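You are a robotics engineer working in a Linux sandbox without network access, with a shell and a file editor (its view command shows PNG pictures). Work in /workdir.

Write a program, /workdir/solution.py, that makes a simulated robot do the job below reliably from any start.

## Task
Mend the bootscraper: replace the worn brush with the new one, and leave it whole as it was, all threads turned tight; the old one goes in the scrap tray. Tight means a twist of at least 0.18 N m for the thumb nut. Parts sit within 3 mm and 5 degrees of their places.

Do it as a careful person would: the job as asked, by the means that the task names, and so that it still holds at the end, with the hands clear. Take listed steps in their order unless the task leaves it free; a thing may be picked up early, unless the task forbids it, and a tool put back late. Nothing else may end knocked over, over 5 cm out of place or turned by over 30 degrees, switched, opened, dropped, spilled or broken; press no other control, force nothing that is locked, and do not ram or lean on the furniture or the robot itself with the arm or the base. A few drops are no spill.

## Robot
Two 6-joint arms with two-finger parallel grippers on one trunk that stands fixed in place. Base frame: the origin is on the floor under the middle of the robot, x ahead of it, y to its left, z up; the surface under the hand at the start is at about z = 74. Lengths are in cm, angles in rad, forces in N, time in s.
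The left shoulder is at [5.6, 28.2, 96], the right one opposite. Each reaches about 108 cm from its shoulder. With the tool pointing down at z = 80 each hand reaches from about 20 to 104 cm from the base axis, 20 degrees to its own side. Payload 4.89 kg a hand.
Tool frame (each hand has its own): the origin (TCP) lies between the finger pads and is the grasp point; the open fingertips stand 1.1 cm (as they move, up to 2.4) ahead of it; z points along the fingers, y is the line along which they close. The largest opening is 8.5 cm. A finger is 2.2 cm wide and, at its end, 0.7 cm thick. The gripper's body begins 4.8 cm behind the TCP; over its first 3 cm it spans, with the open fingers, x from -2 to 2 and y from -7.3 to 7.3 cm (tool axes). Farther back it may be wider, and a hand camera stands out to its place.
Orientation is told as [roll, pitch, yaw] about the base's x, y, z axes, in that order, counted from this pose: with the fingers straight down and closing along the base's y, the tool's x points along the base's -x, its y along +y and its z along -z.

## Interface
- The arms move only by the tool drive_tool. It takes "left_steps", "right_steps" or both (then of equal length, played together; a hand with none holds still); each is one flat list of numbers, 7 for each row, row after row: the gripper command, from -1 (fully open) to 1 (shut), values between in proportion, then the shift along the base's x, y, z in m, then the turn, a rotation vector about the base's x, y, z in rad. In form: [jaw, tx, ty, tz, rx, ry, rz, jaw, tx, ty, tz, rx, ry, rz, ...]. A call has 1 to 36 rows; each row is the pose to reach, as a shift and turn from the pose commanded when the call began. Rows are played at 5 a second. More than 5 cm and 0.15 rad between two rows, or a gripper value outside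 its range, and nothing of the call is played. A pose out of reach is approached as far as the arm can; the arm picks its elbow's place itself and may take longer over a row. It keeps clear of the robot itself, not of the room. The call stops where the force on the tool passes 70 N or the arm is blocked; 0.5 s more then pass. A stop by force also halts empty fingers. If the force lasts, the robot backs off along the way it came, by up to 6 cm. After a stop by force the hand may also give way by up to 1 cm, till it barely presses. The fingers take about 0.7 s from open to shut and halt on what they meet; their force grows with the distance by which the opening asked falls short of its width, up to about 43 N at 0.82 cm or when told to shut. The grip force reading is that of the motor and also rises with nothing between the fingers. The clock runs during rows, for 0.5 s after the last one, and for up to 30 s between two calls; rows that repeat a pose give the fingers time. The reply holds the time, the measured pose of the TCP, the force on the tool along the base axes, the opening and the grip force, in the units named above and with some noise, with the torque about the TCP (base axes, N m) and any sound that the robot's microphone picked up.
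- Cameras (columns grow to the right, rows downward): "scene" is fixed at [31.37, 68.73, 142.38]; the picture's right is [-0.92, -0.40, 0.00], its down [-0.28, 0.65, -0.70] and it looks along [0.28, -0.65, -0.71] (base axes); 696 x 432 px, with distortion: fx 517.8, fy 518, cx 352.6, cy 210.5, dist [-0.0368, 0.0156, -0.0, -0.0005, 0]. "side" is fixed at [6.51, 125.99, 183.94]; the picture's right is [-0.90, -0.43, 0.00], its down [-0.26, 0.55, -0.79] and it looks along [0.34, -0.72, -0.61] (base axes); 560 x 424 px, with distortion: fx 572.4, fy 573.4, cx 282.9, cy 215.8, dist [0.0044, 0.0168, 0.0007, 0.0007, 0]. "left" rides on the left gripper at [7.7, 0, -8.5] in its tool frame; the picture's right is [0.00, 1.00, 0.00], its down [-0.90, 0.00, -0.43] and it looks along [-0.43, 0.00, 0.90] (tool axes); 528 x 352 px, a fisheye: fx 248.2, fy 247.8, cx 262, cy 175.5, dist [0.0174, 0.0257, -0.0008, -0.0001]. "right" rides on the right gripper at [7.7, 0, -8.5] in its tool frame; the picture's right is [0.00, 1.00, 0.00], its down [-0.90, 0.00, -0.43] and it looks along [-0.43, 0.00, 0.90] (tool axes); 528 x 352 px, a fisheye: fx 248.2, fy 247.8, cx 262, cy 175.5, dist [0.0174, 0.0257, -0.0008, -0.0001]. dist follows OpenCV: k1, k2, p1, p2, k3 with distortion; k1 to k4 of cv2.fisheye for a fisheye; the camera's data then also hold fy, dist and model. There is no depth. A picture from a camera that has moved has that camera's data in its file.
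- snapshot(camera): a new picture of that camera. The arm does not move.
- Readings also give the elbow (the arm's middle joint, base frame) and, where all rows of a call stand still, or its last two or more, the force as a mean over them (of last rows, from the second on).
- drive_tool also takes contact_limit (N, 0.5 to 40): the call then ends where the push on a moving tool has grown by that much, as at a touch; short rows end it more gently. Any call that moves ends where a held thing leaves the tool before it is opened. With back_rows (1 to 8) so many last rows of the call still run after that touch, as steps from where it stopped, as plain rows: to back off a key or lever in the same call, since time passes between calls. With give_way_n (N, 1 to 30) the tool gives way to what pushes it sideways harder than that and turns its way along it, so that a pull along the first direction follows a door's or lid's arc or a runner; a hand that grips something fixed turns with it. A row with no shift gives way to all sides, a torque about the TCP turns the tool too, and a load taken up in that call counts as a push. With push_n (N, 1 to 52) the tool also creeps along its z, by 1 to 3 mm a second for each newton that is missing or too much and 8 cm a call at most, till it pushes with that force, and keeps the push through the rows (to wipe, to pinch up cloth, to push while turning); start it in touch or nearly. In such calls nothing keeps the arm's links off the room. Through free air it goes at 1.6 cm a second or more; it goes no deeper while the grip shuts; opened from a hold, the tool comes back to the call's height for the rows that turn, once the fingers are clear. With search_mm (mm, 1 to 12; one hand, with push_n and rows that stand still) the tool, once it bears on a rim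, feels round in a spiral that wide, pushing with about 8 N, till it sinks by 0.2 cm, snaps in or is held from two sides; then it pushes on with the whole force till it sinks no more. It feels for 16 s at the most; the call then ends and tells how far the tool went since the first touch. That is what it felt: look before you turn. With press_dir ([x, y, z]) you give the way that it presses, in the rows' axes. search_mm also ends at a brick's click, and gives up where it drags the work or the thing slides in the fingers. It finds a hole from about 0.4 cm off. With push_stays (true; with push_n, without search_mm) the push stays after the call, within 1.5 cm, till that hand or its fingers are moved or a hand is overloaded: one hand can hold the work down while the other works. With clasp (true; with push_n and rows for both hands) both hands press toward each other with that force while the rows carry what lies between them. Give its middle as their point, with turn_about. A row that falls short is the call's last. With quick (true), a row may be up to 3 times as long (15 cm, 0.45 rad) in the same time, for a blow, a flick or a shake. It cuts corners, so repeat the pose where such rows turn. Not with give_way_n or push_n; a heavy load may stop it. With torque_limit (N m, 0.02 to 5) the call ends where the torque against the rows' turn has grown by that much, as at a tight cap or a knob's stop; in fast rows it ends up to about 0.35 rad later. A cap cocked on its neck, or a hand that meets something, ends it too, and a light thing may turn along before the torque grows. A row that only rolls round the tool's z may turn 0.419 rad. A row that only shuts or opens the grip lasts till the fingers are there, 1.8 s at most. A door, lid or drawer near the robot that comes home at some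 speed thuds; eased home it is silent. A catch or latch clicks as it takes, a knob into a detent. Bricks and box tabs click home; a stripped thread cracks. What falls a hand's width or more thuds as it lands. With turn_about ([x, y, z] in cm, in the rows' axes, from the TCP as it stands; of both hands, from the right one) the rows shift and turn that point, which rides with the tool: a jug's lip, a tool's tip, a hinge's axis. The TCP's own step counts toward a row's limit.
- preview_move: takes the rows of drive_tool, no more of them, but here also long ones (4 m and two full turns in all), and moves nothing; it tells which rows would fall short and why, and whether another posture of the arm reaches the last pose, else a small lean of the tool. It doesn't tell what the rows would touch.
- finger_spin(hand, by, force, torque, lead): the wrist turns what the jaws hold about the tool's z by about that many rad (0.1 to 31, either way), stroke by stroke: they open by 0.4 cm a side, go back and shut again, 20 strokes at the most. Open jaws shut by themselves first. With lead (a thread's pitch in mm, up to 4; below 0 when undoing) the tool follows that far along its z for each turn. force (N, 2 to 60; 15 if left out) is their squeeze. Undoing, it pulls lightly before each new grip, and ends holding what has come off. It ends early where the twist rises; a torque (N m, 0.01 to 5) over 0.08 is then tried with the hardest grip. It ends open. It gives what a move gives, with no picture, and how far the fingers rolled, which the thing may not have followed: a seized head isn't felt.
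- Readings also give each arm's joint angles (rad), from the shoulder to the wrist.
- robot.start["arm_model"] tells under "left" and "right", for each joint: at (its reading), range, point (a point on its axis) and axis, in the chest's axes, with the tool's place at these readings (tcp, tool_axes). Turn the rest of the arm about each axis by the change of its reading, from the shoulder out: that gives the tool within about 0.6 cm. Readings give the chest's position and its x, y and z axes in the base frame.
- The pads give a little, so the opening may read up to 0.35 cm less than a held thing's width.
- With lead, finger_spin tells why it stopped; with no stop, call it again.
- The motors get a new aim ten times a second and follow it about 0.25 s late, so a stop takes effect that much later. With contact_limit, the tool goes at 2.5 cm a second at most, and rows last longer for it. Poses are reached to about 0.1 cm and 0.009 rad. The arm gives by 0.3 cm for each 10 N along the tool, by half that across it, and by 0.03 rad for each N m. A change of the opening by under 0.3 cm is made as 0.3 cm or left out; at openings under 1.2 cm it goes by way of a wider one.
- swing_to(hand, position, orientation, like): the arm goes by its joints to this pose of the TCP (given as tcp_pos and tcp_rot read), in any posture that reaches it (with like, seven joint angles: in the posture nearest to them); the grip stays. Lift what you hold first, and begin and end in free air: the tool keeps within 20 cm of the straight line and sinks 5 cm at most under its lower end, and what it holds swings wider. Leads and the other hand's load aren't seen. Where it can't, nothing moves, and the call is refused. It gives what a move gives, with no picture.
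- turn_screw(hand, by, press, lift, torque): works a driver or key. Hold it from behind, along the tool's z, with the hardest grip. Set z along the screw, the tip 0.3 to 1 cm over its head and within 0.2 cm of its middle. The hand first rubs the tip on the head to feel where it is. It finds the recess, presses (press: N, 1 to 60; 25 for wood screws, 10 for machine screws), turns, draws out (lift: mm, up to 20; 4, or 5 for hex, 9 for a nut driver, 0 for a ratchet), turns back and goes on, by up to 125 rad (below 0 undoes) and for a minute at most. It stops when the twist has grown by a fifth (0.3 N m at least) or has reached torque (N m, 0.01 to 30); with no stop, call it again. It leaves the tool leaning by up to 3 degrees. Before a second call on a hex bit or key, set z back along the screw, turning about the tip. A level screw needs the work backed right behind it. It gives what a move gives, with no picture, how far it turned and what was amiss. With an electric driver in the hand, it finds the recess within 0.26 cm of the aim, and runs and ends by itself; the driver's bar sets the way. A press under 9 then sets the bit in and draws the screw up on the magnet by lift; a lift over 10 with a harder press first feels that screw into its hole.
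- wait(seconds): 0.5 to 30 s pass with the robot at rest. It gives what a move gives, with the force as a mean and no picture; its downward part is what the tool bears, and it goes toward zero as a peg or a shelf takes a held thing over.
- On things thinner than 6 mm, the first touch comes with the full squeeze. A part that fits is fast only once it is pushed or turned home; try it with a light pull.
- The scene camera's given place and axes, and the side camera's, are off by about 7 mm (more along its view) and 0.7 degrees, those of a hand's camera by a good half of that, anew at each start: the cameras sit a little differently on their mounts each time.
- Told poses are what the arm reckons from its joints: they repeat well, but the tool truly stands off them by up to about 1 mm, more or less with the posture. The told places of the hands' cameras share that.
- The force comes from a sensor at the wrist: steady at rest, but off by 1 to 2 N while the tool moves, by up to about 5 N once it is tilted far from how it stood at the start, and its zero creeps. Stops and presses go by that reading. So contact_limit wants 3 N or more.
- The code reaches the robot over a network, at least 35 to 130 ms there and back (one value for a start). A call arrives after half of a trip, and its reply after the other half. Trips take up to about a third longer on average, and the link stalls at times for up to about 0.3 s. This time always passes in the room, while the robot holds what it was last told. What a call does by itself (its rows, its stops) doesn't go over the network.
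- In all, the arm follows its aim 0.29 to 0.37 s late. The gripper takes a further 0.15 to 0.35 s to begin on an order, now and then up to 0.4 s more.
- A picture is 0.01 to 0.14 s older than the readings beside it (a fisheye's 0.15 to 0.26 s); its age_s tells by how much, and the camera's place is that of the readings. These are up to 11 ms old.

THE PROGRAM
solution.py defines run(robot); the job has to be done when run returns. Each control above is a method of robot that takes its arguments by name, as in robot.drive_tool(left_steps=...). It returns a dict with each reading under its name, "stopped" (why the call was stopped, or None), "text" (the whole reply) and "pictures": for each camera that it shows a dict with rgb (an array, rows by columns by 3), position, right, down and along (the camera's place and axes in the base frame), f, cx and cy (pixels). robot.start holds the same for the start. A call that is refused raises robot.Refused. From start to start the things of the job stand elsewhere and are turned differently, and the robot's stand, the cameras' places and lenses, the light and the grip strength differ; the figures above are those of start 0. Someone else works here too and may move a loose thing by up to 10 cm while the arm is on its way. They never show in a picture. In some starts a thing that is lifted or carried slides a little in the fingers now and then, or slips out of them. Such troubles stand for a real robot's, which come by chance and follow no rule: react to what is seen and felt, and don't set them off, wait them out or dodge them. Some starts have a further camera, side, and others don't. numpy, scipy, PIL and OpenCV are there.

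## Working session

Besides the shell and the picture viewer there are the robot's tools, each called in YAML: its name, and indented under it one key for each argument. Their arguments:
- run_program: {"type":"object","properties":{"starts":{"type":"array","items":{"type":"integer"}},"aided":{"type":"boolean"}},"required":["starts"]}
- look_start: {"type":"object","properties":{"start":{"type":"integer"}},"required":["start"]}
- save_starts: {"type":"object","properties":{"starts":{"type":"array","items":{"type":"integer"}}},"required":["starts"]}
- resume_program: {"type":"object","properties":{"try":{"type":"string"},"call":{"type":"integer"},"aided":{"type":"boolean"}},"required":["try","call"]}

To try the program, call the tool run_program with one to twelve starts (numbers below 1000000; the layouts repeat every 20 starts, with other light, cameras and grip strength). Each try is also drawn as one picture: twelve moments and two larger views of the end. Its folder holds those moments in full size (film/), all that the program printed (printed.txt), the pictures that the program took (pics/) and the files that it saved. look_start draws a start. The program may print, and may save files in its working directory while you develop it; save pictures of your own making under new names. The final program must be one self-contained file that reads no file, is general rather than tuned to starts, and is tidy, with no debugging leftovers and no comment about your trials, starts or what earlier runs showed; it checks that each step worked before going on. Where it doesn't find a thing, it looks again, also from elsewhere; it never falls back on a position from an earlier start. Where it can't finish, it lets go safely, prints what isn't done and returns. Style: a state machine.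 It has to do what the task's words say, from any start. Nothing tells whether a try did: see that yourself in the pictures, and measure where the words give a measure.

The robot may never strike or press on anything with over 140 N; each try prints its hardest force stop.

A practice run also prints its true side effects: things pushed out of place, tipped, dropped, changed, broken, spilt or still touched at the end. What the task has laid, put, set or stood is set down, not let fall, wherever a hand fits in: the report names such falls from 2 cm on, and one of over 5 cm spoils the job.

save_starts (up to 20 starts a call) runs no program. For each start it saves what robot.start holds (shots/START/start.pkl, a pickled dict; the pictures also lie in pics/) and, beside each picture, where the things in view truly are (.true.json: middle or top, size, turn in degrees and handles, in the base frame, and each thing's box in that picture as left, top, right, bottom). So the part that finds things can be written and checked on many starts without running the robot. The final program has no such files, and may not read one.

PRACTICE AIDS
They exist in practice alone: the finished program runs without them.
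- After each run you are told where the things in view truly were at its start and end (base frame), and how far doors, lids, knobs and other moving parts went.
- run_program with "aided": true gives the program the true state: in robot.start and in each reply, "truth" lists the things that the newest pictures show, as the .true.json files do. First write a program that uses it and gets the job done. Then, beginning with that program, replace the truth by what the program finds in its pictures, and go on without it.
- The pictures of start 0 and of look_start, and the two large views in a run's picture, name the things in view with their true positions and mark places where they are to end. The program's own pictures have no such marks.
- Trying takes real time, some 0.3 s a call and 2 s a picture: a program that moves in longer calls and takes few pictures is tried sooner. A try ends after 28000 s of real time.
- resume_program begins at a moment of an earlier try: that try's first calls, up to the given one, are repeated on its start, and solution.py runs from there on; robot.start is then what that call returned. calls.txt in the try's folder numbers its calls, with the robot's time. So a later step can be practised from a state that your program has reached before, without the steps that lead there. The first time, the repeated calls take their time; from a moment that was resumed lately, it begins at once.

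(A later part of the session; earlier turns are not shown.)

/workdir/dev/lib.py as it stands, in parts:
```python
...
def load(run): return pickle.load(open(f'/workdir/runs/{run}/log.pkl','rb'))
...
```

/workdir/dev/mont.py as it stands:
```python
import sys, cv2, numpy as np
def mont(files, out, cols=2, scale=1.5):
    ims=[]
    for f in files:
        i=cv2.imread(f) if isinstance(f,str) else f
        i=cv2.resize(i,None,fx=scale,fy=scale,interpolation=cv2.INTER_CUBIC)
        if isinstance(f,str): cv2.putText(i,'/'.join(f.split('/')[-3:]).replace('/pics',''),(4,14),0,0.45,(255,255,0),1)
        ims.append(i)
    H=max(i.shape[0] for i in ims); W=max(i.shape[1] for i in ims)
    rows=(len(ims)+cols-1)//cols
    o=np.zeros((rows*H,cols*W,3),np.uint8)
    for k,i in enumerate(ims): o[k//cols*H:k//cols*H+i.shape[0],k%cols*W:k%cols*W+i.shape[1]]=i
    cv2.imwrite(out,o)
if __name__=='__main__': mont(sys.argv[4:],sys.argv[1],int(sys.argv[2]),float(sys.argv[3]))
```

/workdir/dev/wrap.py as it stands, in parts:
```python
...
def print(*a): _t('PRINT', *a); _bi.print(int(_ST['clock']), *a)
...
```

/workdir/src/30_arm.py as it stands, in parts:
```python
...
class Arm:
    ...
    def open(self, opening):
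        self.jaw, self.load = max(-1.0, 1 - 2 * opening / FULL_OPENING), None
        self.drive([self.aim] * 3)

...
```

```bash
cd /workdir && cat dev/wrap.py && cat dev/inject.py && cat tr.sh && ls runs | tail -30 && ls dev && cat dev/lib.py
```

```text
# ---- dev tracing
import pickle as _pk, traceback as _tb, builtins as _bi, time as _time
_T = open('trace.txt', 'w'); _LOG = []; _ST = {'clock': 0, 'truth': {}, 'job': None}
np.set_printoptions(precision=2, suppress=True, linewidth=250)
def _t(*a): _bi.print('%6.1f' % _ST['clock'], *a, file=_T, flush=True)
def print(*a): _t('PRINT', *a); _bi.print(int(_ST['clock']), *a)
def _p(p): return '[%.2f %.2f %.2f | %.1f %.1f %.2f]' % (*p.origin, *np.degrees([p.roll, p.pitch, p.yaw]))
Pose.__repr__ = _p
class _Robot:
    def __init__(s, r): s.r = r; s.start = r.start; s.Refused = r.Refused; s.n = 0
    def __getattr__(s, k):
        f = getattr(s.r, k)
        def g(**kw):
            s.n += 1
            rep = f(**kw); _ST['clock'] = rep.get('clock', _ST['clock'])
            h = kw.get('hand') or ('left' if 'left_steps' in kw else 'right')
            if k in ('drive_tool', 'finger_spin'):
                o = ' '.join('%s%s' % (a[:2], b) for a, b in kw.items() if not a.endswith(('steps', 'hand')))
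                _t(' #%d' % s.n, k[:5], h[0], len(kw.get(h + '_steps', ())) // 7, o or '', rep[h + '_tcp_pos'], rep[h + '_tcp_rot'], 'F', rep[h + '_force'], 'M', rep[h + '_moment'], 'w', rep[h + '_gripper_width'], rep[h + '_finger_force'], (rep['stopped'] or '').replace('the force on the tool changed by as much as was asked','TOUCH').split('; the commanded')[0][:110], {a: b for a, b in rep.items() if not a.startswith(('left', 'right', 'chest')) and a not in ('text', 'stopped', 'clock', 'truth', 'pictures')} or '')
            if k == 'snapshot':
                for t in rep.get('truth', []):
                    if 'centre' in t:
                        v = (t['centre'], t['yaw'], t.get('tilt'))
                        if _ST['truth'].get(t['name']) != v: _t('     TRUTH', t['name'], *v)
                        _ST['truth'][t['name']] = v
                _ST['last_truth'] = rep.get('truth')
            return rep
        return g
_look = Arm.look
def _look2(s):
    v = _look(s); _LOG.append(dict(cam=s.name, pic=v.picture, tool=v.tool.vector, width=s.opening, mount=s.camera.mount.copy(), seat=(s.camera.seat, s.camera.seat_axes), mat=s.camera.mat_colour, clock=_ST['clock'], truth=_ST.get('last_truth'), frame=_ST['job'].frame.vector, state=_ST.get('state')))
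    _t('  look', len(_LOG) - 1, s.name, v.tool); return v
Arm.look = _look2
_fit = fit; _bf = best_fit; _ST['q'] = 0
def _name(o): return [x for x, y in globals().items() if y is o and x.endswith('OUTLINE')]
def fit(views, outline, guess, *a, **k):
    r = _fit(views, outline, guess, *a, **k); _ST['nf'] = _ST.get('nf', 0) + 1
    if not _ST['q']: _t('    fit', *_name(outline), '%.2f' % r.share, r.pose, 'moved', guess.inverse @ r.pose, '' if r.mount is None else r.mount * [1, 1, 1, 1e3, 1e3, 1e3])
    return r
def best_fit(view, outline, guesses, *a, **k):
    _ST['q'] = 1; _ST['nf'] = 0; r = _bf(view, outline, guesses, *a, **k); _ST['q'] = 0
    _LOG[-1].setdefault('fits', []).append((_name(outline)[0], r.share, r.pose.vector, [g.vector for g in guesses], a[0]))
    _t('    best', *_name(outline), '%.2f' % r.share, 'n%d' % _ST['nf'], r.pose, 'moved', guesses[0].inverse @ r.pose); return r
_search = search
def search(views, pattern, *a, **k):
    r = _search(views, pattern, *a, **k)
    _t('    search', *[x for x, y in globals().items() if y is pattern and x.endswith('PATTERN')], '%.2f' % r[1], r[0]); return r
def _wrap(name):
    f = getattr(Job, name)
    def g(s, *a, **k):
        if not a and name in _STATES: _ST['state'] = name
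        if 'see_' not in name: _t('>>' if name in _STATES else '>', name, *[getattr(x, 'name', x) for x in a if not isinstance(x, (View, list))])
        r = f(s, *a, **k)
        if 'held' in name or 'carry_nut' in name: _t('  hold', s.hold)
        return r
    g.__name__ = name; setattr(Job, name, g)
import inspect as _in
_STATES = [n for n, f in vars(Job).items() if callable(f) and not n.startswith('_') and len(_in.signature(f).parameters) == 1 and n not in ('run', 'nut_on_stud', 'straddle_nut', 'grip_nut')]
for _n, _f in list(vars(Job).items()):
    if _n in _STATES or _n.startswith(('find', 'locate', 'carry', 'pick', 'set_down', 'thread', 'straddle', 'bears_', 'see_held', 'calibrate')): _wrap(_n)
def run(robot):
    try:
        _ST['job'] = Job(_Robot(robot)); _ST['job'].run()
    except Exception:
        _t(_tb.format_exc()); raise
    finally:
        _pk.dump(_LOG, open('log.pkl', 'wb'))


# ---- dev: drop the held thing at a random row of each carry
_INJ = {}
_drive0 = Arm.drive
def _drive1(s, poses, **o):
    if 'rng' not in _INJ:
        _INJ['rng'] = rng = np.random.default_rng(int(np.asarray(s.robot.start['pictures']['scene']['rgb']).sum()) + _SEED)
        _INJ['plan'] = {k: int(rng.integers(*r)) for k, r in _PLAN.items()}
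        _t('PLAN', _INJ['plan'])
    st = _ST.get('state'); left = _INJ['plan'].get(st)
    if s.load is None or left is None or 'push_n' in o or 'torque_limit' in o: return _drive0(s, poses, **o)
    if left >= len(poses):
        _INJ['plan'][st] -= len(poses); return _drive0(s, poses, **o)
    del _INJ['plan'][st]
    _drive0(s, poses[:left + 1], **o)
    load, s.load, s.jaw = s.load, None, 1 - 2 * (s.load + 0.6) / FULL_OPENING
    _drive0(s, [s.aim] * 2); s.jaw = 1.0; _drive0(s, [s.aim] * 3)
    print('INJECTED drop in', st, 'at', (_ST['job'].frame.inverse @ s.pose), 'w', s.opening)
    s.load = load
    return s.take_readings(s.readings, s.aim)
Arm.drive = _drive1
_SEED = 0
_PLAN = {'lay_nut_aside': (4, 22), 'scrap_worn_brush': (12, 70), 'fit_new_brush': (12, 80), 'start_nut': (4, 26)}
#!/bin/bash
# tr.sh run t0 t1 : compact trace
awk -v a=$2 -v b=$3 '$1+0>=a && $1+0<=b' runs/$1/trace.txt | sed -E "s/ M \[[^]]*\]//; s/ \{'stopped.*//; s/stopped in row/row/; s/ \((left|right) hand\)//; s/, / /g; s/_OUTLINE//; s/_PATTERN//; s/ +/ /g" | cut -c1-${4:-170}
013_start9
014_start9
015_start0
015_start12
015_start13
015_start14
015_start15
015_start16
015_start18
015_start19
016_start13
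016_start21
016_start22
016_start23
016_start24
016_start27
016_start28
016_start30
016_start33
016_start35
016_start36
016_start38
017_start41
017_start42
017_start43
017_start44
017_start45
017_start47
017_start48
017_start54
arm0.py
base.py
bench.py
bench_neg.py
bench_plain.py
cal.pkl
cam.py
cases.pkl
data.py
e1.py
e2.py
e3.py
e4.py
e5.py
e6.py
e7.py
inject.py
last.py
lib.py
mkcases.py
mont.py
nutstart.py
plain.pkl
slips.py
src_v1
t1.py
t10.py
t11.py
t12.py
t2.py
t3.py
t4.py
t5.py
t6.py
t7.py
t8.py
t9.py
u1.py
u2.py
u3.py
u4.py
u5.py
u6.py
u7.py
wrap.py
import sys,glob,time,pickle; sys.path.insert(0,'/workdir/dev')
from mont import mont
for f in sorted(glob.glob("/workdir/src/*.py"))[:int(__import__("os").environ.get("N",9))]: exec(compile(open(f).read(),f,'exec'))
np.set_printoptions(precision=2,suppress=True,linewidth=200)
Pose.__repr__=lambda p:'[%.2f %.2f %.2f | %.1f %.1f %.2f]' % (*p.origin, *np.degrees([p.roll, p.pitch, p.yaw]))
def load(run): return pickle.load(open(f'/workdir/runs/{run}/log.pkl','rb'))
def view_of(e):
    c=Camera(e['pic']); c.seat,c.seat_axes=e['seat']; c.mount=e['mount']; c.mat_colour=e['mat']
    return View(e['pic'],c,Pose.from_vector(e['tool']),e['width'])
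def truth(e,name):
    for t in e['truth'] or []:
        if t.get('name')==name and 'centre' in t: return t
def tpose(t):
    dz={'scraper frame':2.0,'new brush':1.6,'worn brush':1.6,'thumb nut':1.6,'scrap tray':2.6}[t['name']]
    return Pose([*t['centre'][:2],t['foot_top_z'][0]+dz],np.radians(t['yaw']))
def err(p,t):
    q=tpose(t); return np.r_[p.origin-q.origin,np.degrees(wrap(2*(p.yaw-q.yaw))/2)]
def draw(v,outline=None,pose=None,sc=2,more=()):
    im=cv2.resize((v.rgb*(0.6+0.4*v.clear[...,None]))[...,::-1].astype(np.uint8),None,fx=sc,fy=sc,interpolation=cv2.INTER_CUBIC)
    for (o,p),col in zip(([(outline,pose)] if outline is not None else [])+list(more),[(255,255,0),(255,0,255),(0,255,0)]):
        for x,y in v.project(p.to_base(o[:,:3])):
            if abs(x)<2000 and abs(y)<2000: cv2.circle(im,(int((x+.5)*sc),int((y+.5)*sc)),1,col,-1)
    return im
```

View /workdir/start0/pics/000_scene.png

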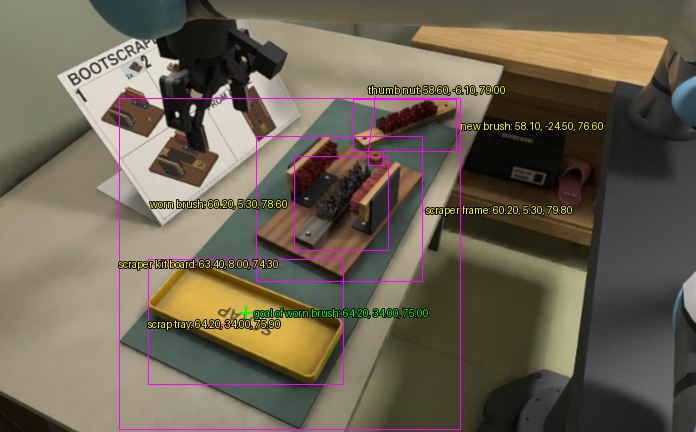

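```bash
cd /workdir && ls shots | head -30; ls shots/0 shots/0/pics; python3 - <<'E'
import json,glob,numpy as np
for s in range(20):
    things={}
    for f in glob.glob(f'shots/{s}/pics/*.true.json'):
        d=json.load(open(f))
        d=d if isinstance(d,list) else d.get('things',d)
        for t in d:
            if 'centre' in t: things[t['name']]=t
    if s==0: print({k:{a:b for a,b in v.items()} for k,v in things.items()})
    fr=things['scraper frame']; c=np.array(fr['centre'][:2])
    print(s, 'frame',c,fr['yaw'],' | '.join('%s %s %.0f'%(k[:9],np.round(np.array(v['centre'][:2])-c,1),v['yaw']) for k,v in sorted(things.items()) if k not in('scraper frame','thumb nut','worn brush')))
E
```

```text
0
1
10
11
12
13
14
15
16
17
18
19
2
3
4
5
6
7
8
9
shots/0:
pics
start.pkl

shots/0/pics:
000_left.json
000_left.png
000_left.true.json
000_right.json
000_right.png
000_right.true.json
000_scene.json
000_scene.png
000_scene.true.json
000_side.json
000_side.png
000_side.true.json
{'scraper frame': {'name': 'scraper frame', 'centre': [60.2, 5.3, 79.8], 'size': [30.0, 18.0, 10.5], 'yaw': -98.0, 'tilt': 0, 'foot_top_z': [74.6, 85.1], 'box': [44, 0, 228, 155]}, 'new brush': {'name': 'new brush', 'centre': [58.1, -24.5, 76.6], 'size': [26.0, 4.0, 4.0], 'yaw': -123.0, 'tilt': 0, 'foot_top_z': [74.6, 78.6], 'box': [-27, 31, 77, 140]}, 'thumb nut': {'name': 'thumb nut', 'centre': [58.6, -6.1, 79.0], 'size': [2.7, 2.7, 1.6], 'yaw': -98.0, 'tilt': 0, 'foot_top_z': [78.2, 79.8], 'box': [57, 73, 76, 94]}, 'worn brush': {'name': 'worn brush', 'centre': [60.2, 5.3, 78.6], 'size': [26.0, 4.0, 4.0], 'yaw': -98.0, 'tilt': 0, 'foot_top_z': [76.6, 80.6], 'box': [58, 50, 208, 114]}, 'scrap tray': {'name': 'scrap tray', 'centre': [64.2, 34.0, 75.9], 'size': [29.0, 10.5, 2.6], 'yaw': -2.0, 'tilt':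 0, 'foot_top_z': [74.6, 77.2], 'box': [269, 2, 359, 183]}, 'scraper kit board': {'name': 'scraper kit board', 'centre': [63.4, 8.0, 74.3], 'size': [74.0, 31.0, 0.6], 'yaw': -92.0, 'tilt': 0, 'foot_top_z': [74.0, 74.6], 'box': [-14, 1, 392, 181]}}
0 frame [60.2  5.3] -98.0 new brush [ -2.1 -29.8] -123 | scrap tra [ 4.  28.7] -2 | scraper k [3.2 2.7] -92
1 frame [ 59.5 -12.2] -105.0 new brush [  0.8 -33.1] 69 | scrap tra [ 1.5 25.7] 0 | scraper k [ 1.6 -0.3] -90 | scraper l [29.5  7.1] -93
2 frame [59. -9.] -93.0 new brush [ -4.8 -22.1] -176 | scrap tra [ 0.9 29.9] 0 | scraper k [0.8 3.9] -90 | scraper l [31.1  5.1] -90
3 frame [58.7 -5.3] -83.0 new brush [ -2.8 -24.9] -174 | scrap tra [-2.6 29.3] 2 | scraper k [-1.8  3.3] -88 | scraper l [29.6 -6.4] -95
4 frame [63.1  0.4] -81.0 new brush [ -3.5 -21.7] 0 | scrap tra [ 1.4 27.4] -1 | scraper k [1.1 1.4] -91
5 frame [82.6 -6.3] -85.0 new brush [ -8.1 -24.8] -6 | scrap tra [-3.  23.7] 0 | scraper k [-3.1 -2.3] -90
6 frame [58.4 -6.8] -81.0 new brush [ -1.3 -20.1] -2 | scrap tra [ 0.2 30.9] -2 | scraper k [-0.6  4.9] -92 | scraper l [30.8 13.8] -100
7 frame [58.1 -6.2] -92.0 new brush [ -4.  -25.1] -172 | scrap tra [ 3.  32.1] 0 | scraper k [2.8 6.1] -90
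8 frame [ 50.8 -14.9] -90.0 new brush [ -1.9 -24.8] 29 | scrap tra [ 2.7 28. ] 2 | scraper k [3.8 2. ] -88
9 frame [73.2 -3.1] -92.0 new brush [ -0.8 -33.5] 38 | scrap tra [-2.5 22.1] -3 | scraper k [-3.7 -3.9] -93
10 frame [63.8 -7.1] -85.0 new brush [  1.6 -29.4] -174 | scrap tra [ 2.9 30.9] 2 | scraper k [3.9 5. ] -88
11 frame [66.  -9.5] -85.0 new brush [  1.1 -28.8] -145 | scrap tra [ 2.9 31.3] 0 | scraper k [3.  5.3] -90
12 frame [58.3 -4.4] -91.0 new brush [  0.4 -31. ] -153 | scrap tra [ 4.4 22.3] 1 | scraper k [ 4.9 -3.7] -89
13 frame [53.9 -6.6] -74.0 new brush [ -0.9 -28.7] 20 | scrap tra [-1.6 28.5] 4 | scraper k [0.1 2.6] -86 | scraper l [31.  10.4] -87
14 frame [52.8 -3.8] -85.0 new brush [ -9.5 -32. ] -86 | scrap tra [ 0.3 23.7] -2 | scraper k [-0.7 -2.3] -92 | scraper l [ 29.8 -15.4] -89
15 frame [60.7 -3. ] -86.0 new brush [ -5.4 -25.5] 20 | scrap tra [-1.1 31.3] -2 | scraper k [-2.   5.3] -92 | scraper l [26.6 -3.1] -90
16 frame [59.6 -6.3] -86.0 new brush [ -8.7 -31.1] 98 | scrap tra [-0.3 26.4] -1 | scraper k [-0.7  0.4] -91 | scraper l [29.7 -5.9] -93
17 frame [74.7  5.1] -40.0 new brush [ 17.2 -23.7] 59 | scrap tra [-15.4  17.1] 48 | scraper k [ 3.9 -0.5] -42
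18 frame [ 61.5 -13.4] -99.0 new brush [  4.1 -28.6] 169 | scrap tra [-0.3 26.8] 3 | scraper k [1.  0.9] -87 | scraper l [31.8 12.3] -96
19 frame [65.6  1.2] -81.0 new brush [  1.4 -33.7] -176 | scrap tra [-1.1 23.5] 1 | scraper k [-0.5 -2.5] -89 | scraper l [ 28.4 -17. ] -92
```

```bash
cd /workdir && ls runs/017_start48; cat runs/017_start48/printed.txt | head -40; grep -n "look [0-9]" runs/017_start48/trace.txt | awk '{print $2,$4,$5,$6,$7,$8}' | awk '{x=substr($4,2)+0; if (x>62) print}' | head -20; grep -n "TRUTH scraper l" runs/017_start48/trace.txt
```

```text
calls.txt
film
film.png
log.pkl
pics
printed.txt
solution.py
trace.txt
303 INJECTED drop in lay_nut_aside at [11.63 -0.52 6.77 | -0.3 0.2 -126.61] w 0.0
303 lay_nut_aside: the right hand lost what it held
377 INJECTED drop in scrap_worn_brush at [-18.39 0.17 6.50 | 0.4 0.6 0.03] w 0.0
377 scrap_worn_brush: the left hand lost what it held
477 look_at_worn_brush: the worn brush wasn't found
565 look_at_worn_brush: the worn brush wasn't found
662 look_at_worn_brush: the worn brush wasn't found
760 look_at_worn_brush: the worn brush wasn't found
840 look_at_worn_brush: the worn brush wasn't found
928 look_at_worn_brush: the worn brush wasn't found
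1030 look_at_worn_brush: the worn brush wasn't found
1127 look_at_worn_brush: the worn brush wasn't found
1224 look_at_worn_brush: the worn brush wasn't found
1321 look_at_worn_brush: the worn brush wasn't found
1418 look_at_worn_brush: the worn brush wasn't found
1429 Not done: the worn brush isn't in the tray; the new brush isn't fitted; the nut isn't tightened on the new brush
423.8 38 left [66.17 45.19 99.02
427.9 39 left [75.89 40.82 89.51
432.4 40 left [71.03 30.05 106.01
435.8 41 left [85.12 12.94 99.00
439.6 42 left [83.88 8.53 89.52
443.8 43 left [71.01 -0.03 105.99
447.2 44 left [85.18 8.38 98.97
450.0 45 left [88.90 10.10 89.53
521.0 61 left [66.24 45.14 98.96
525.0 62 left [75.86 40.86 89.49
529.5 63 left [70.97 30.02 105.95
533.1 64 left [87.90 15.66 98.99
536.4 65 left [86.78 5.03 89.51
541.1 66 left [71.00 -0.01 106.01
609.3 82 left [66.64 45.21 98.98
613.4 83 left [75.83 40.82 89.49
617.9 84 left [71.03 30.00 106.02
621.4 85 left [87.91 15.66 98.96
624.2 86 left [91.12 16.64 89.51
629.3 87 left [70.96 -0.05 106.01
15:   5.1      TRUTH scraper leaflet [85.9, -10.1, 87.3] -88.0 0
213: 439.6      TRUTH scraper leaflet [86.3, -10.7, 87.3] -89.0 0
225: 450.0      TRUTH scraper leaflet [91.1, -9.8, 87.3] -100.0 0
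734:1002.3      TRUTH scraper leaflet [91.5, -10.0, 87.3] -101.0 0
```

```bash
cd /workdir && cat runs/017_start45/printed.txt | head -40; cat runs/017_start43/printed.txt | head; cat dev/nutstart.py; python3 dev/nutstart.py 13 | cut -c1-200 | head -50
```

```text
301 INJECTED drop in lay_nut_aside at [12.22 -6.10 6.41 | -0.1 0.1 -179.93] w 0.0
301 lay_nut_aside: the right hand lost what it held
356 INJECTED drop in scrap_worn_brush at [-10.66 0.02 6.09 | -0.2 0.1 -0.13] w 0.0
356 scrap_worn_brush: the left hand lost what it held
509 INJECTED drop in fit_new_brush at [30.49 -9.29 6.20 | -0.1 0.4 154.12] w 0.0
509 fit_new_brush: the right hand lost what it held
616 INJECTED drop in start_nut at [12.21 -5.86 6.32 | 0.0 -0.1 179.96] w 0.0
616 start_nut: the right hand lost what it held
717 start_nut: the nut didn't go onto the stud
786 look_at_nut_to_fit: the nut wasn't found
853 look_at_nut_to_fit: the nut wasn't found
920 look_at_nut_to_fit: the nut wasn't found
988 look_at_nut_to_fit: the nut wasn't found
1055 look_at_nut_to_fit: the nut wasn't found
1122 look_at_nut_to_fit: the nut wasn't found
1189 look_at_nut_to_fit: the nut wasn't found
1256 look_at_nut_to_fit: the nut wasn't found
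1323 look_at_nut_to_fit: the nut wasn't found
1390 look_at_nut_to_fit: the nut wasn't found
1398 Not done: the nut isn't tightened on the new brush
321 INJECTED drop in lay_nut_aside at [12.22 -4.57 6.70 | -0.1 0.2 -161.01] w 0.0
321 lay_nut_aside: the right hand lost what it held
445 INJECTED drop in scrap_worn_brush at [-15.06 -9.99 13.17 | -0.0 0.1 112.99] w 0.0
445 scrap_worn_brush: the left hand lost what it held
538 look_at_worn_brush: the worn brush wasn't found
623 look_at_worn_brush: the worn brush wasn't found
710 look_at_worn_brush: the worn brush wasn't found
794 look_at_worn_brush: the worn brush wasn't found
879 look_at_worn_brush: the worn brush wasn't found
963 look_at_worn_brush: the worn brush wasn't found
import re,glob,sys,numpy as np
for f in sorted(glob.glob('/workdir/runs/*/trace.txt')):
    run=f.split('/')[-2]; L=open(f).read().splitlines()
    if int(run[:3])<int(sys.argv[1]): continue
    hold=None; tn=tf=None
    for i,l in enumerate(L):
        m=re.search(r'hold \[(\S+) (\S+) (\S+)',l)
        if m: hold=np.array([float(x) for x in m.groups()])
        m=re.search(r'TRUTH thumb nut (\[.*\])',l)
        if m: tn=eval(m[1])
        if 'pu8 se3' in l:
            g=lambda s:(np.array(eval(re.findall(r'\[[^\]]*\]',s)[0])),eval(re.findall(r'\[[^\]]*\]',s)[2]))
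            (p0,f0),(p1,f1)=g(L[i-1]),g(l); dt=float(l.split()[0])-float(L[i-1].split()[0])
            msg=re.search(r' w \S+ \S+ (.*)',l)[1]
            print(run[:3],run[9:],'bottom %.2f'%(p0[2]+hold[2]-1.6),'T' if 'TOUCH' in L[i-1] else '-','Fz %.1f'%f0[2],'-> %.2f'%(p1[2]+hold[2]-1.6),'dxy',np.round((p1-p0)[:2],2),'F',f1,'%.0fs'%dt,msg[:28])
013 11 bottom 79.16 T Fz -1.0 -> 79.03 dxy [-0.1  -0.06] F [2.2, 0.1, 0.6] 6s stopped in row 10 (right han
013 17 bottom 79.09 T Fz -1.8 -> 79.06 dxy [0.01 0.01] F [-0.6, -0.3, 0.7] 6s stopped in row 10 (right han
013 5 bottom 79.05 T Fz 0.4 -> 79.03 dxy [-0.01 -0.01] F [1.1, 1.0, 0.8] 6s stopped in row 10 (right han
013 6 bottom 79.05 T Fz 0.4 -> 79.02 dxy [0. 0.] F [0.2, -0.1, 0.8] 6s stopped in row 10 (right han
013 9 bottom 78.96 T Fz -0.8 -> 78.94 dxy [-0.01  0.  ] F [1.8, 0.0, 2.7] 6s stopped in row 10 (right han
015 0 bottom 79.04 T Fz -2.7 -> 78.99 dxy [-0.02 -0.02] F [-0.2, 0.4, 0.4] 6s stopped in row 10 (right han
015 12 bottom 78.99 T Fz -3.1 -> 78.93 dxy [-0.03 -0.02] F [1.4, -1.0, 0.7] 6s stopped in row 10 (right han
015 14 bottom 78.90 T Fz -1.5 -> 78.80 dxy [0.02 0.01] F [-1.2, 0.5, 0.7] 6s stopped in row 10 (right han
015 15 bottom 78.95 T Fz 0.4 -> 78.82 dxy [-0.02 -0.02] F [1.4, -0.4, 0.5] 12s stopped in row 10 (right han
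015 16 bottom 79.04 T Fz -3.1 -> 79.02 dxy [-0.01  0.  ] F [0.2, 0.2, 0.5] 5s stopped in row 10 (right han
015 18 bottom 78.98 T Fz -1.9 -> 78.93 dxy [-0.02  0.  ] F [-0.1, -0.4, -0.1] 6s stopped in row 10 (right han
015 19 bottom 79.06 T Fz -1.1 -> 78.98 dxy [-0.03  0.  ] F [0.7, 0.3, -0.1] 5s stopped in row 10 (right han
016 13 bottom 78.93 T Fz -0.5 -> 78.81 dxy [-0.01 -0.01] F [-1.3, -0.1, 1.1] 6s stopped in row 10 (right han
016 21 bottom 79.02 T Fz -2.4 -> 78.96 dxy [-0.02 -0.04] F [-0.6, -0.8, 0.8] 6s stopped in row 10 (right han
016 22 bottom 78.87 T Fz 0.1 -> 78.84 dxy [-0.01 -0.01] F [0.7, 0.6, -0.3] 6s stopped in row 10 (right han
016 23 bottom 78.91 T Fz 0.5 -> 78.85 dxy [-0.03  0.  ] F [0.7, -0.5, 1.2] 6s stopped in row 10 (right han
016 24 bottom 79.01 T Fz -1.8 -> 78.92 dxy [-0.01  0.05] F [0.8, 0.2, 1.0] 6s stopped in row 10 (right han
016 27 bottom 78.97 T Fz -1.0 -> 78.95 dxy [-0.01  0.  ] F [-0.4, 0.0, 0.5] 6s stopped in row 10 (right han
016 28 bottom 79.08 T Fz -2.5 -> 79.05 dxy [-0.01  0.01] F [-0.1, -0.1, 0.7] 5s stopped in row 10 (right han
016 30 bottom 79.00 T Fz -0.9 -> 78.93 dxy [-0.03 -0.03] F [2.6, 1.3, -0.2] 7s stopped in row 10 (right han
016 33 bottom 79.06 T Fz -2.5 -> 78.99 dxy [-0.02 -0.02] F [0.5, 0.2, -0.3] 5s stopped in row 10 (right han
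016 35 bottom 78.90 T Fz 0.4 -> 78.88 dxy [-0.01  0.  ] F [0.0, -0.3, 0.7] 6s stopped in row 10 (right han
016 36 bottom 79.32 T Fz 0.3 -> 78.98 dxy [-0.06 -0.09] F [0.0, 0.1, 1.4] 6s stopped in row 10 (right han
016 38 bottom 79.31 T Fz 0.1 -> 79.07 dxy [-0.03 -0.1 ] F [0.8, 0.5, 1.1] 6s stopped in row 10 (right han
017 45 bottom 78.98 T Fz -1.4 -> 78.81 dxy [-0.52 -0.06] F [5.5, 1.5, 11.1] 17s  {'the right tool went since
017 45 bottom 79.43 T Fz 1.0 -> 79.42 dxy [ 0.06 -0.31] F [2.3, 1.3, 6.6] 17s  {'the right tool went since
017 45 bottom 79.39 T Fz 1.5 -> 79.38 dxy [ 0.07 -0.31] F [2.6, 0.6, 6.8] 17s  {'the right tool went since
```

```bash
cd /workdir && ./tr.sh 017_start43 355 446 190 | grep -v "^ *[0-9.]* #" | head -60; ./tr.sh 017_start43 0 8 190 | grep TRUTH
```

```text
 360.6 >> look_at_nut_to_remove
 360.6 > find right nut
 364.8 TRUTH thumb nut [54.1 -18.5 77.4] -58.0 0
 364.8 look 21 right [54.52 -22.28 99.00 | -0.1 0.0 97.00]
 364.8 search NUT 0.99 [54.08 -18.71 78.20 | 0.0 0.0 97.32]
 364.8 best NUT 0.98 n1 [54.03 -18.54 78.20 | 0.0 0.0 108.16] moved [0.18 0.03 -0.00 | 0.0 0.0 10.84]
 364.8 fit BOARD 0.96 [58.60 -5.45 76.60 | 0.0 0.0 -82.59] moved [0.12 -0.08 -0.00 | -0.0 0.0 0.09] 
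 364.8 >> look_at_worn_brush
 364.8 > find left tray
 371.9 look 22 left [51.24 20.91 99.04 | 0.0 0.2 6.82]
 371.9 search TRAY 0.96 [56.03 24.26 77.20 | 0.0 0.0 3.00]
 374.1 look 23 left [52.01 24.04 99.03 | 0.0 0.2 2.92]
 374.1 search TRAY 0.95 [56.03 23.86 77.20 | 0.0 0.0 3.00]
 374.1 best TRAY 1.00 n1 [56.07 23.98 77.20 | 0.0 0.0 1.98] moved [0.05 0.12 0.00 | 0.0 0.0 -1.02]
 374.1 > find left worn brush
 378.8 look 24 left [58.17 -1.36 98.97 | 0.2 0.0 -82.68]
 378.8 search WORN_BRUSH 0.95 [59.07 -5.72 77.20 | 0.0 0.0 96.00]
 381.4 look 25 left [58.70 -1.75 89.53 | 0.0 0.2 -84.17]
 381.4 best END 0.67 n14 [57.81 5.83 81.55 | -0.0 0.1 -82.68] moved [-0.12 -0.04 4.35 | -0.0 0.1 1.32]
 381.4 fit HOLE 0.57 [57.70 5.87 81.55 | -0.0 0.1 -82.68] moved [-0.05 -0.10 -0.00 | -0.0 -0.0 0.00] 
 381.4 best END 0.70 n5 [57.75 5.87 81.09 | 0.1 0.0 -82.51] moved [-0.00 0.05 -0.45 | 0.1 -0.1 0.18]
 385.4 look 26 left [58.09 -1.37 98.99 | 0.2 0.0 -82.91]
 385.4 search WORN_BRUSH 0.95 [59.07 -6.12 77.20 | 0.0 0.0 96.00]
 388.1 look 27 left [58.67 -2.11 89.54 | 0.1 0.1 -83.88]
 388.1 best END 0.70 n14 [57.82 5.76 81.72 | 0.1 -0.0 -82.79] moved [-0.45 -0.00 4.52 | 0.1 -0.0 1.21]
 388.1 fit HOLE 0.36 [57.73 5.94 81.72 | 0.1 -0.0 -82.79] moved [-0.18 -0.06 -0.00 | -0.0 -0.0 0.00] 
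 388.1 best END 0.73 n5 [57.80 5.76 81.58 | 0.3 -0.1 -82.67] moved [0.18 0.04 -0.14 | 0.2 -0.1 0.13]
 392.0 look 28 left [60.17 -13.05 89.47 | 0.1 0.0 -82.51]
 392.0 best END 0.94 n14 [60.26 -16.68 78.13 | 0.4 0.6 97.14] moved [0.44 0.43 -3.44 | 0.4 0.6 -0.20]
 392.0 fit BOARD 0.97 [58.84 -5.27 76.60 | 0.0 0.0 -82.62] moved [-0.03 0.18 0.00 | 0.0 -0.0 0.06] 
 392.0 >> scrap_worn_brush
 392.0 > pick_brush left worn brush
 404.3 look 29 left [60.00 -14.21 83.42 | 0.0 -0.1 96.37]
 404.3 best END 0.68 n12 [60.23 -16.43 78.09 | -0.2 -8.4 96.38] moved [0.32 -0.00 -0.08 | -0.2 0.3 0.12]
 404.3 fit HOLE 0.71 [60.22 -16.43 78.09 | -0.2 -8.4 96.38] moved [-0.00 0.01 -0.00 | 0.0 -0.0 -0.00] 
 404.3 best END 0.75 n5 [60.22 -16.40 77.98 | -0.2 -8.1 96.43] moved [0.02 -0.00 -0.11 | -0.0 0.3 0.06]
 411.9 TRUTH worn brush [58.8 -5.3 78.6] -83.0 0
 411.9 TRUTH lower bracket [61.5 -25.3 35.9] -90.0 0
 411.9 look 30 left [59.93 -13.88 79.23 | 0.0 -0.1 96.49]
 411.9 best END 0.85 n16 [60.30 -16.60 78.17 | -0.0 -1.2 96.55] moved [-0.19 -0.06 0.22 | 0.0 6.9 0.06]
 411.9 fit HOLE 0.71 [60.33 -16.59 78.17 | -0.0 -1.2 96.55] moved [0.01 -0.03 -0.00 | 0.0 -0.0 0.00] 
 411.9 best END 0.87 n5 [60.29 -16.59 78.13 | 0.0 -1.0 96.61] moved [-0.00 0.03 -0.04 | 0.0 0.2 0.06]
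 411.9 hold [8.76 -0.03 -0.92 | 0.0 -0.9 0.13]
 416.2 TRUTH worn brush [58.8 -5.3 79.9] -83.0 0
 416.2 look 31 left [59.90 -13.90 80.53 | 0.0 0.0 96.49]
 416.2 best END 0.97 n1 [60.27 -16.63 79.48 | -0.0 -0.8 96.57] moved [-0.01 -0.06 0.05 | -0.0 0.1 0.08]
 416.2 hold [8.75 -0.04 -0.89 | -0.0 -0.8 0.08]
 419.1 TRUTH worn brush [58.8 -5.3 81.1] -83.0 0
 419.1 look 32 left [59.96 -13.94 81.73 | 0.0 0.1 96.37]
 419.1 best END 1.00 n1 [60.32 -16.66 80.70 | -0.0 -0.2 96.45] moved [0.01 -0.06 0.01 | -0.0 0.5 0.08]
 419.1 hold [8.76 -0.04 -0.98 | -0.0 -0.2 0.08]
 422.0 TRUTH worn brush [58.8 -5.3 82.4] -83.0 0
 422.0 look 33 left [59.96 -13.89 83.05 | 0.0 0.1 96.37]
 422.0 best END 1.00 n1 [60.32 -16.61 82.02 | -0.0 -0.2 96.45] moved [-0.00 -0.05 -0.00 | -0.0 -0.1 0.08]
 422.0 hold [8.76 -0.04 -0.97 | -0.0 -0.3 0.08]
 422.0 > carry_brush left worn brush [56.07 23.98 76.60 | 0.0 0.0 1.98]
 430.3 TRUTH worn brush [56.7 -1.3 89.0] -103.0 1
 430.3 look 34 left [54.81 -9.80 89.71 | 0.1 0.3 76.60]
 430.3 best END 0.97 n1 [54.22 -12.50 88.73 | 0.1 -0.7 76.63] moved [-0.02 -0.05 0.04 | -0.0 -0.7 0.03]
 430.3 hold [8.74 -0.05 -0.79 | -0.0 -1.0 0.03]
 6.2 TRUTH scraper frame [58.7 -5.3 79.8] -83.0 0
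 6.2 TRUTH new brush [55.9 -30.2 76.6] -174.0 0
 6.2 TRUTH thumb nut [60.2 -16.7 79.0] -83.0 0
 6.2 TRUTH worn brush [58.7 -5.3 78.6] -83.0 0
 6.2 TRUTH scraper kit board [56.9 -2.0 74.3] -88.0 0
 6.2 TRUTH scraper leaflet [88.3 -11.7 87.3] -95.0 0
 6.2 TRUTH scrap tray [56.1 24.0 75.9] 2.0 0
```

```bash
cd /workdir/dev && cat u7.py && python3 u7.py 017_start43:25,27,28,29
```

```text
from lib import *
def show(v,outline,pose,shade,sc=3,r=110,span=0.08):
    pts,px,ac,w,n=find_edges(v,v.hues(shade),v.clear,outline,pose,None,span)
    c=v.project(pose.origin).astype(int); x0,y0=max(c[0]-r,0),max(c[1]-r+10,0)
    im=cv2.resize(v.rgb[y0:y0+2*r,x0:x0+2*r,::-1].astype(np.uint8),None,fx=sc,fy=sc,interpolation=cv2.INTER_CUBIC)
    for x,y in v.project(pose.to_base(outline[:,:3])): cv2.circle(im,(int((x-x0+.5)*sc),int((y-y0+.5)*sc)),1,(255,255,0),-1)
    for x,y in px: cv2.circle(im,(int((x-x0+.5)*sc),int((y-y0+.5)*sc)),1,(0,0,255),-1)
    return im
if __name__=='__main__':
  ims=[]
  for a in sys.argv[1:]:
    run,ii=a.split(':'); L=load(run)
    for i in ii.split(','):
        e=L[int(i)]; v=view_of(e); f=e['fits'][0]
        im=show(v,globals()[f[0]],Pose.from_vector(f[2]),.25); cv2.putText(im,'%s %s %.2f'%(run,i,f[1]),(4,14),0,.5,(0,255,0),1); ims.append(im)
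  mont(ims,'/workdir/v/a.png',min(3,len(ims)),1)
```

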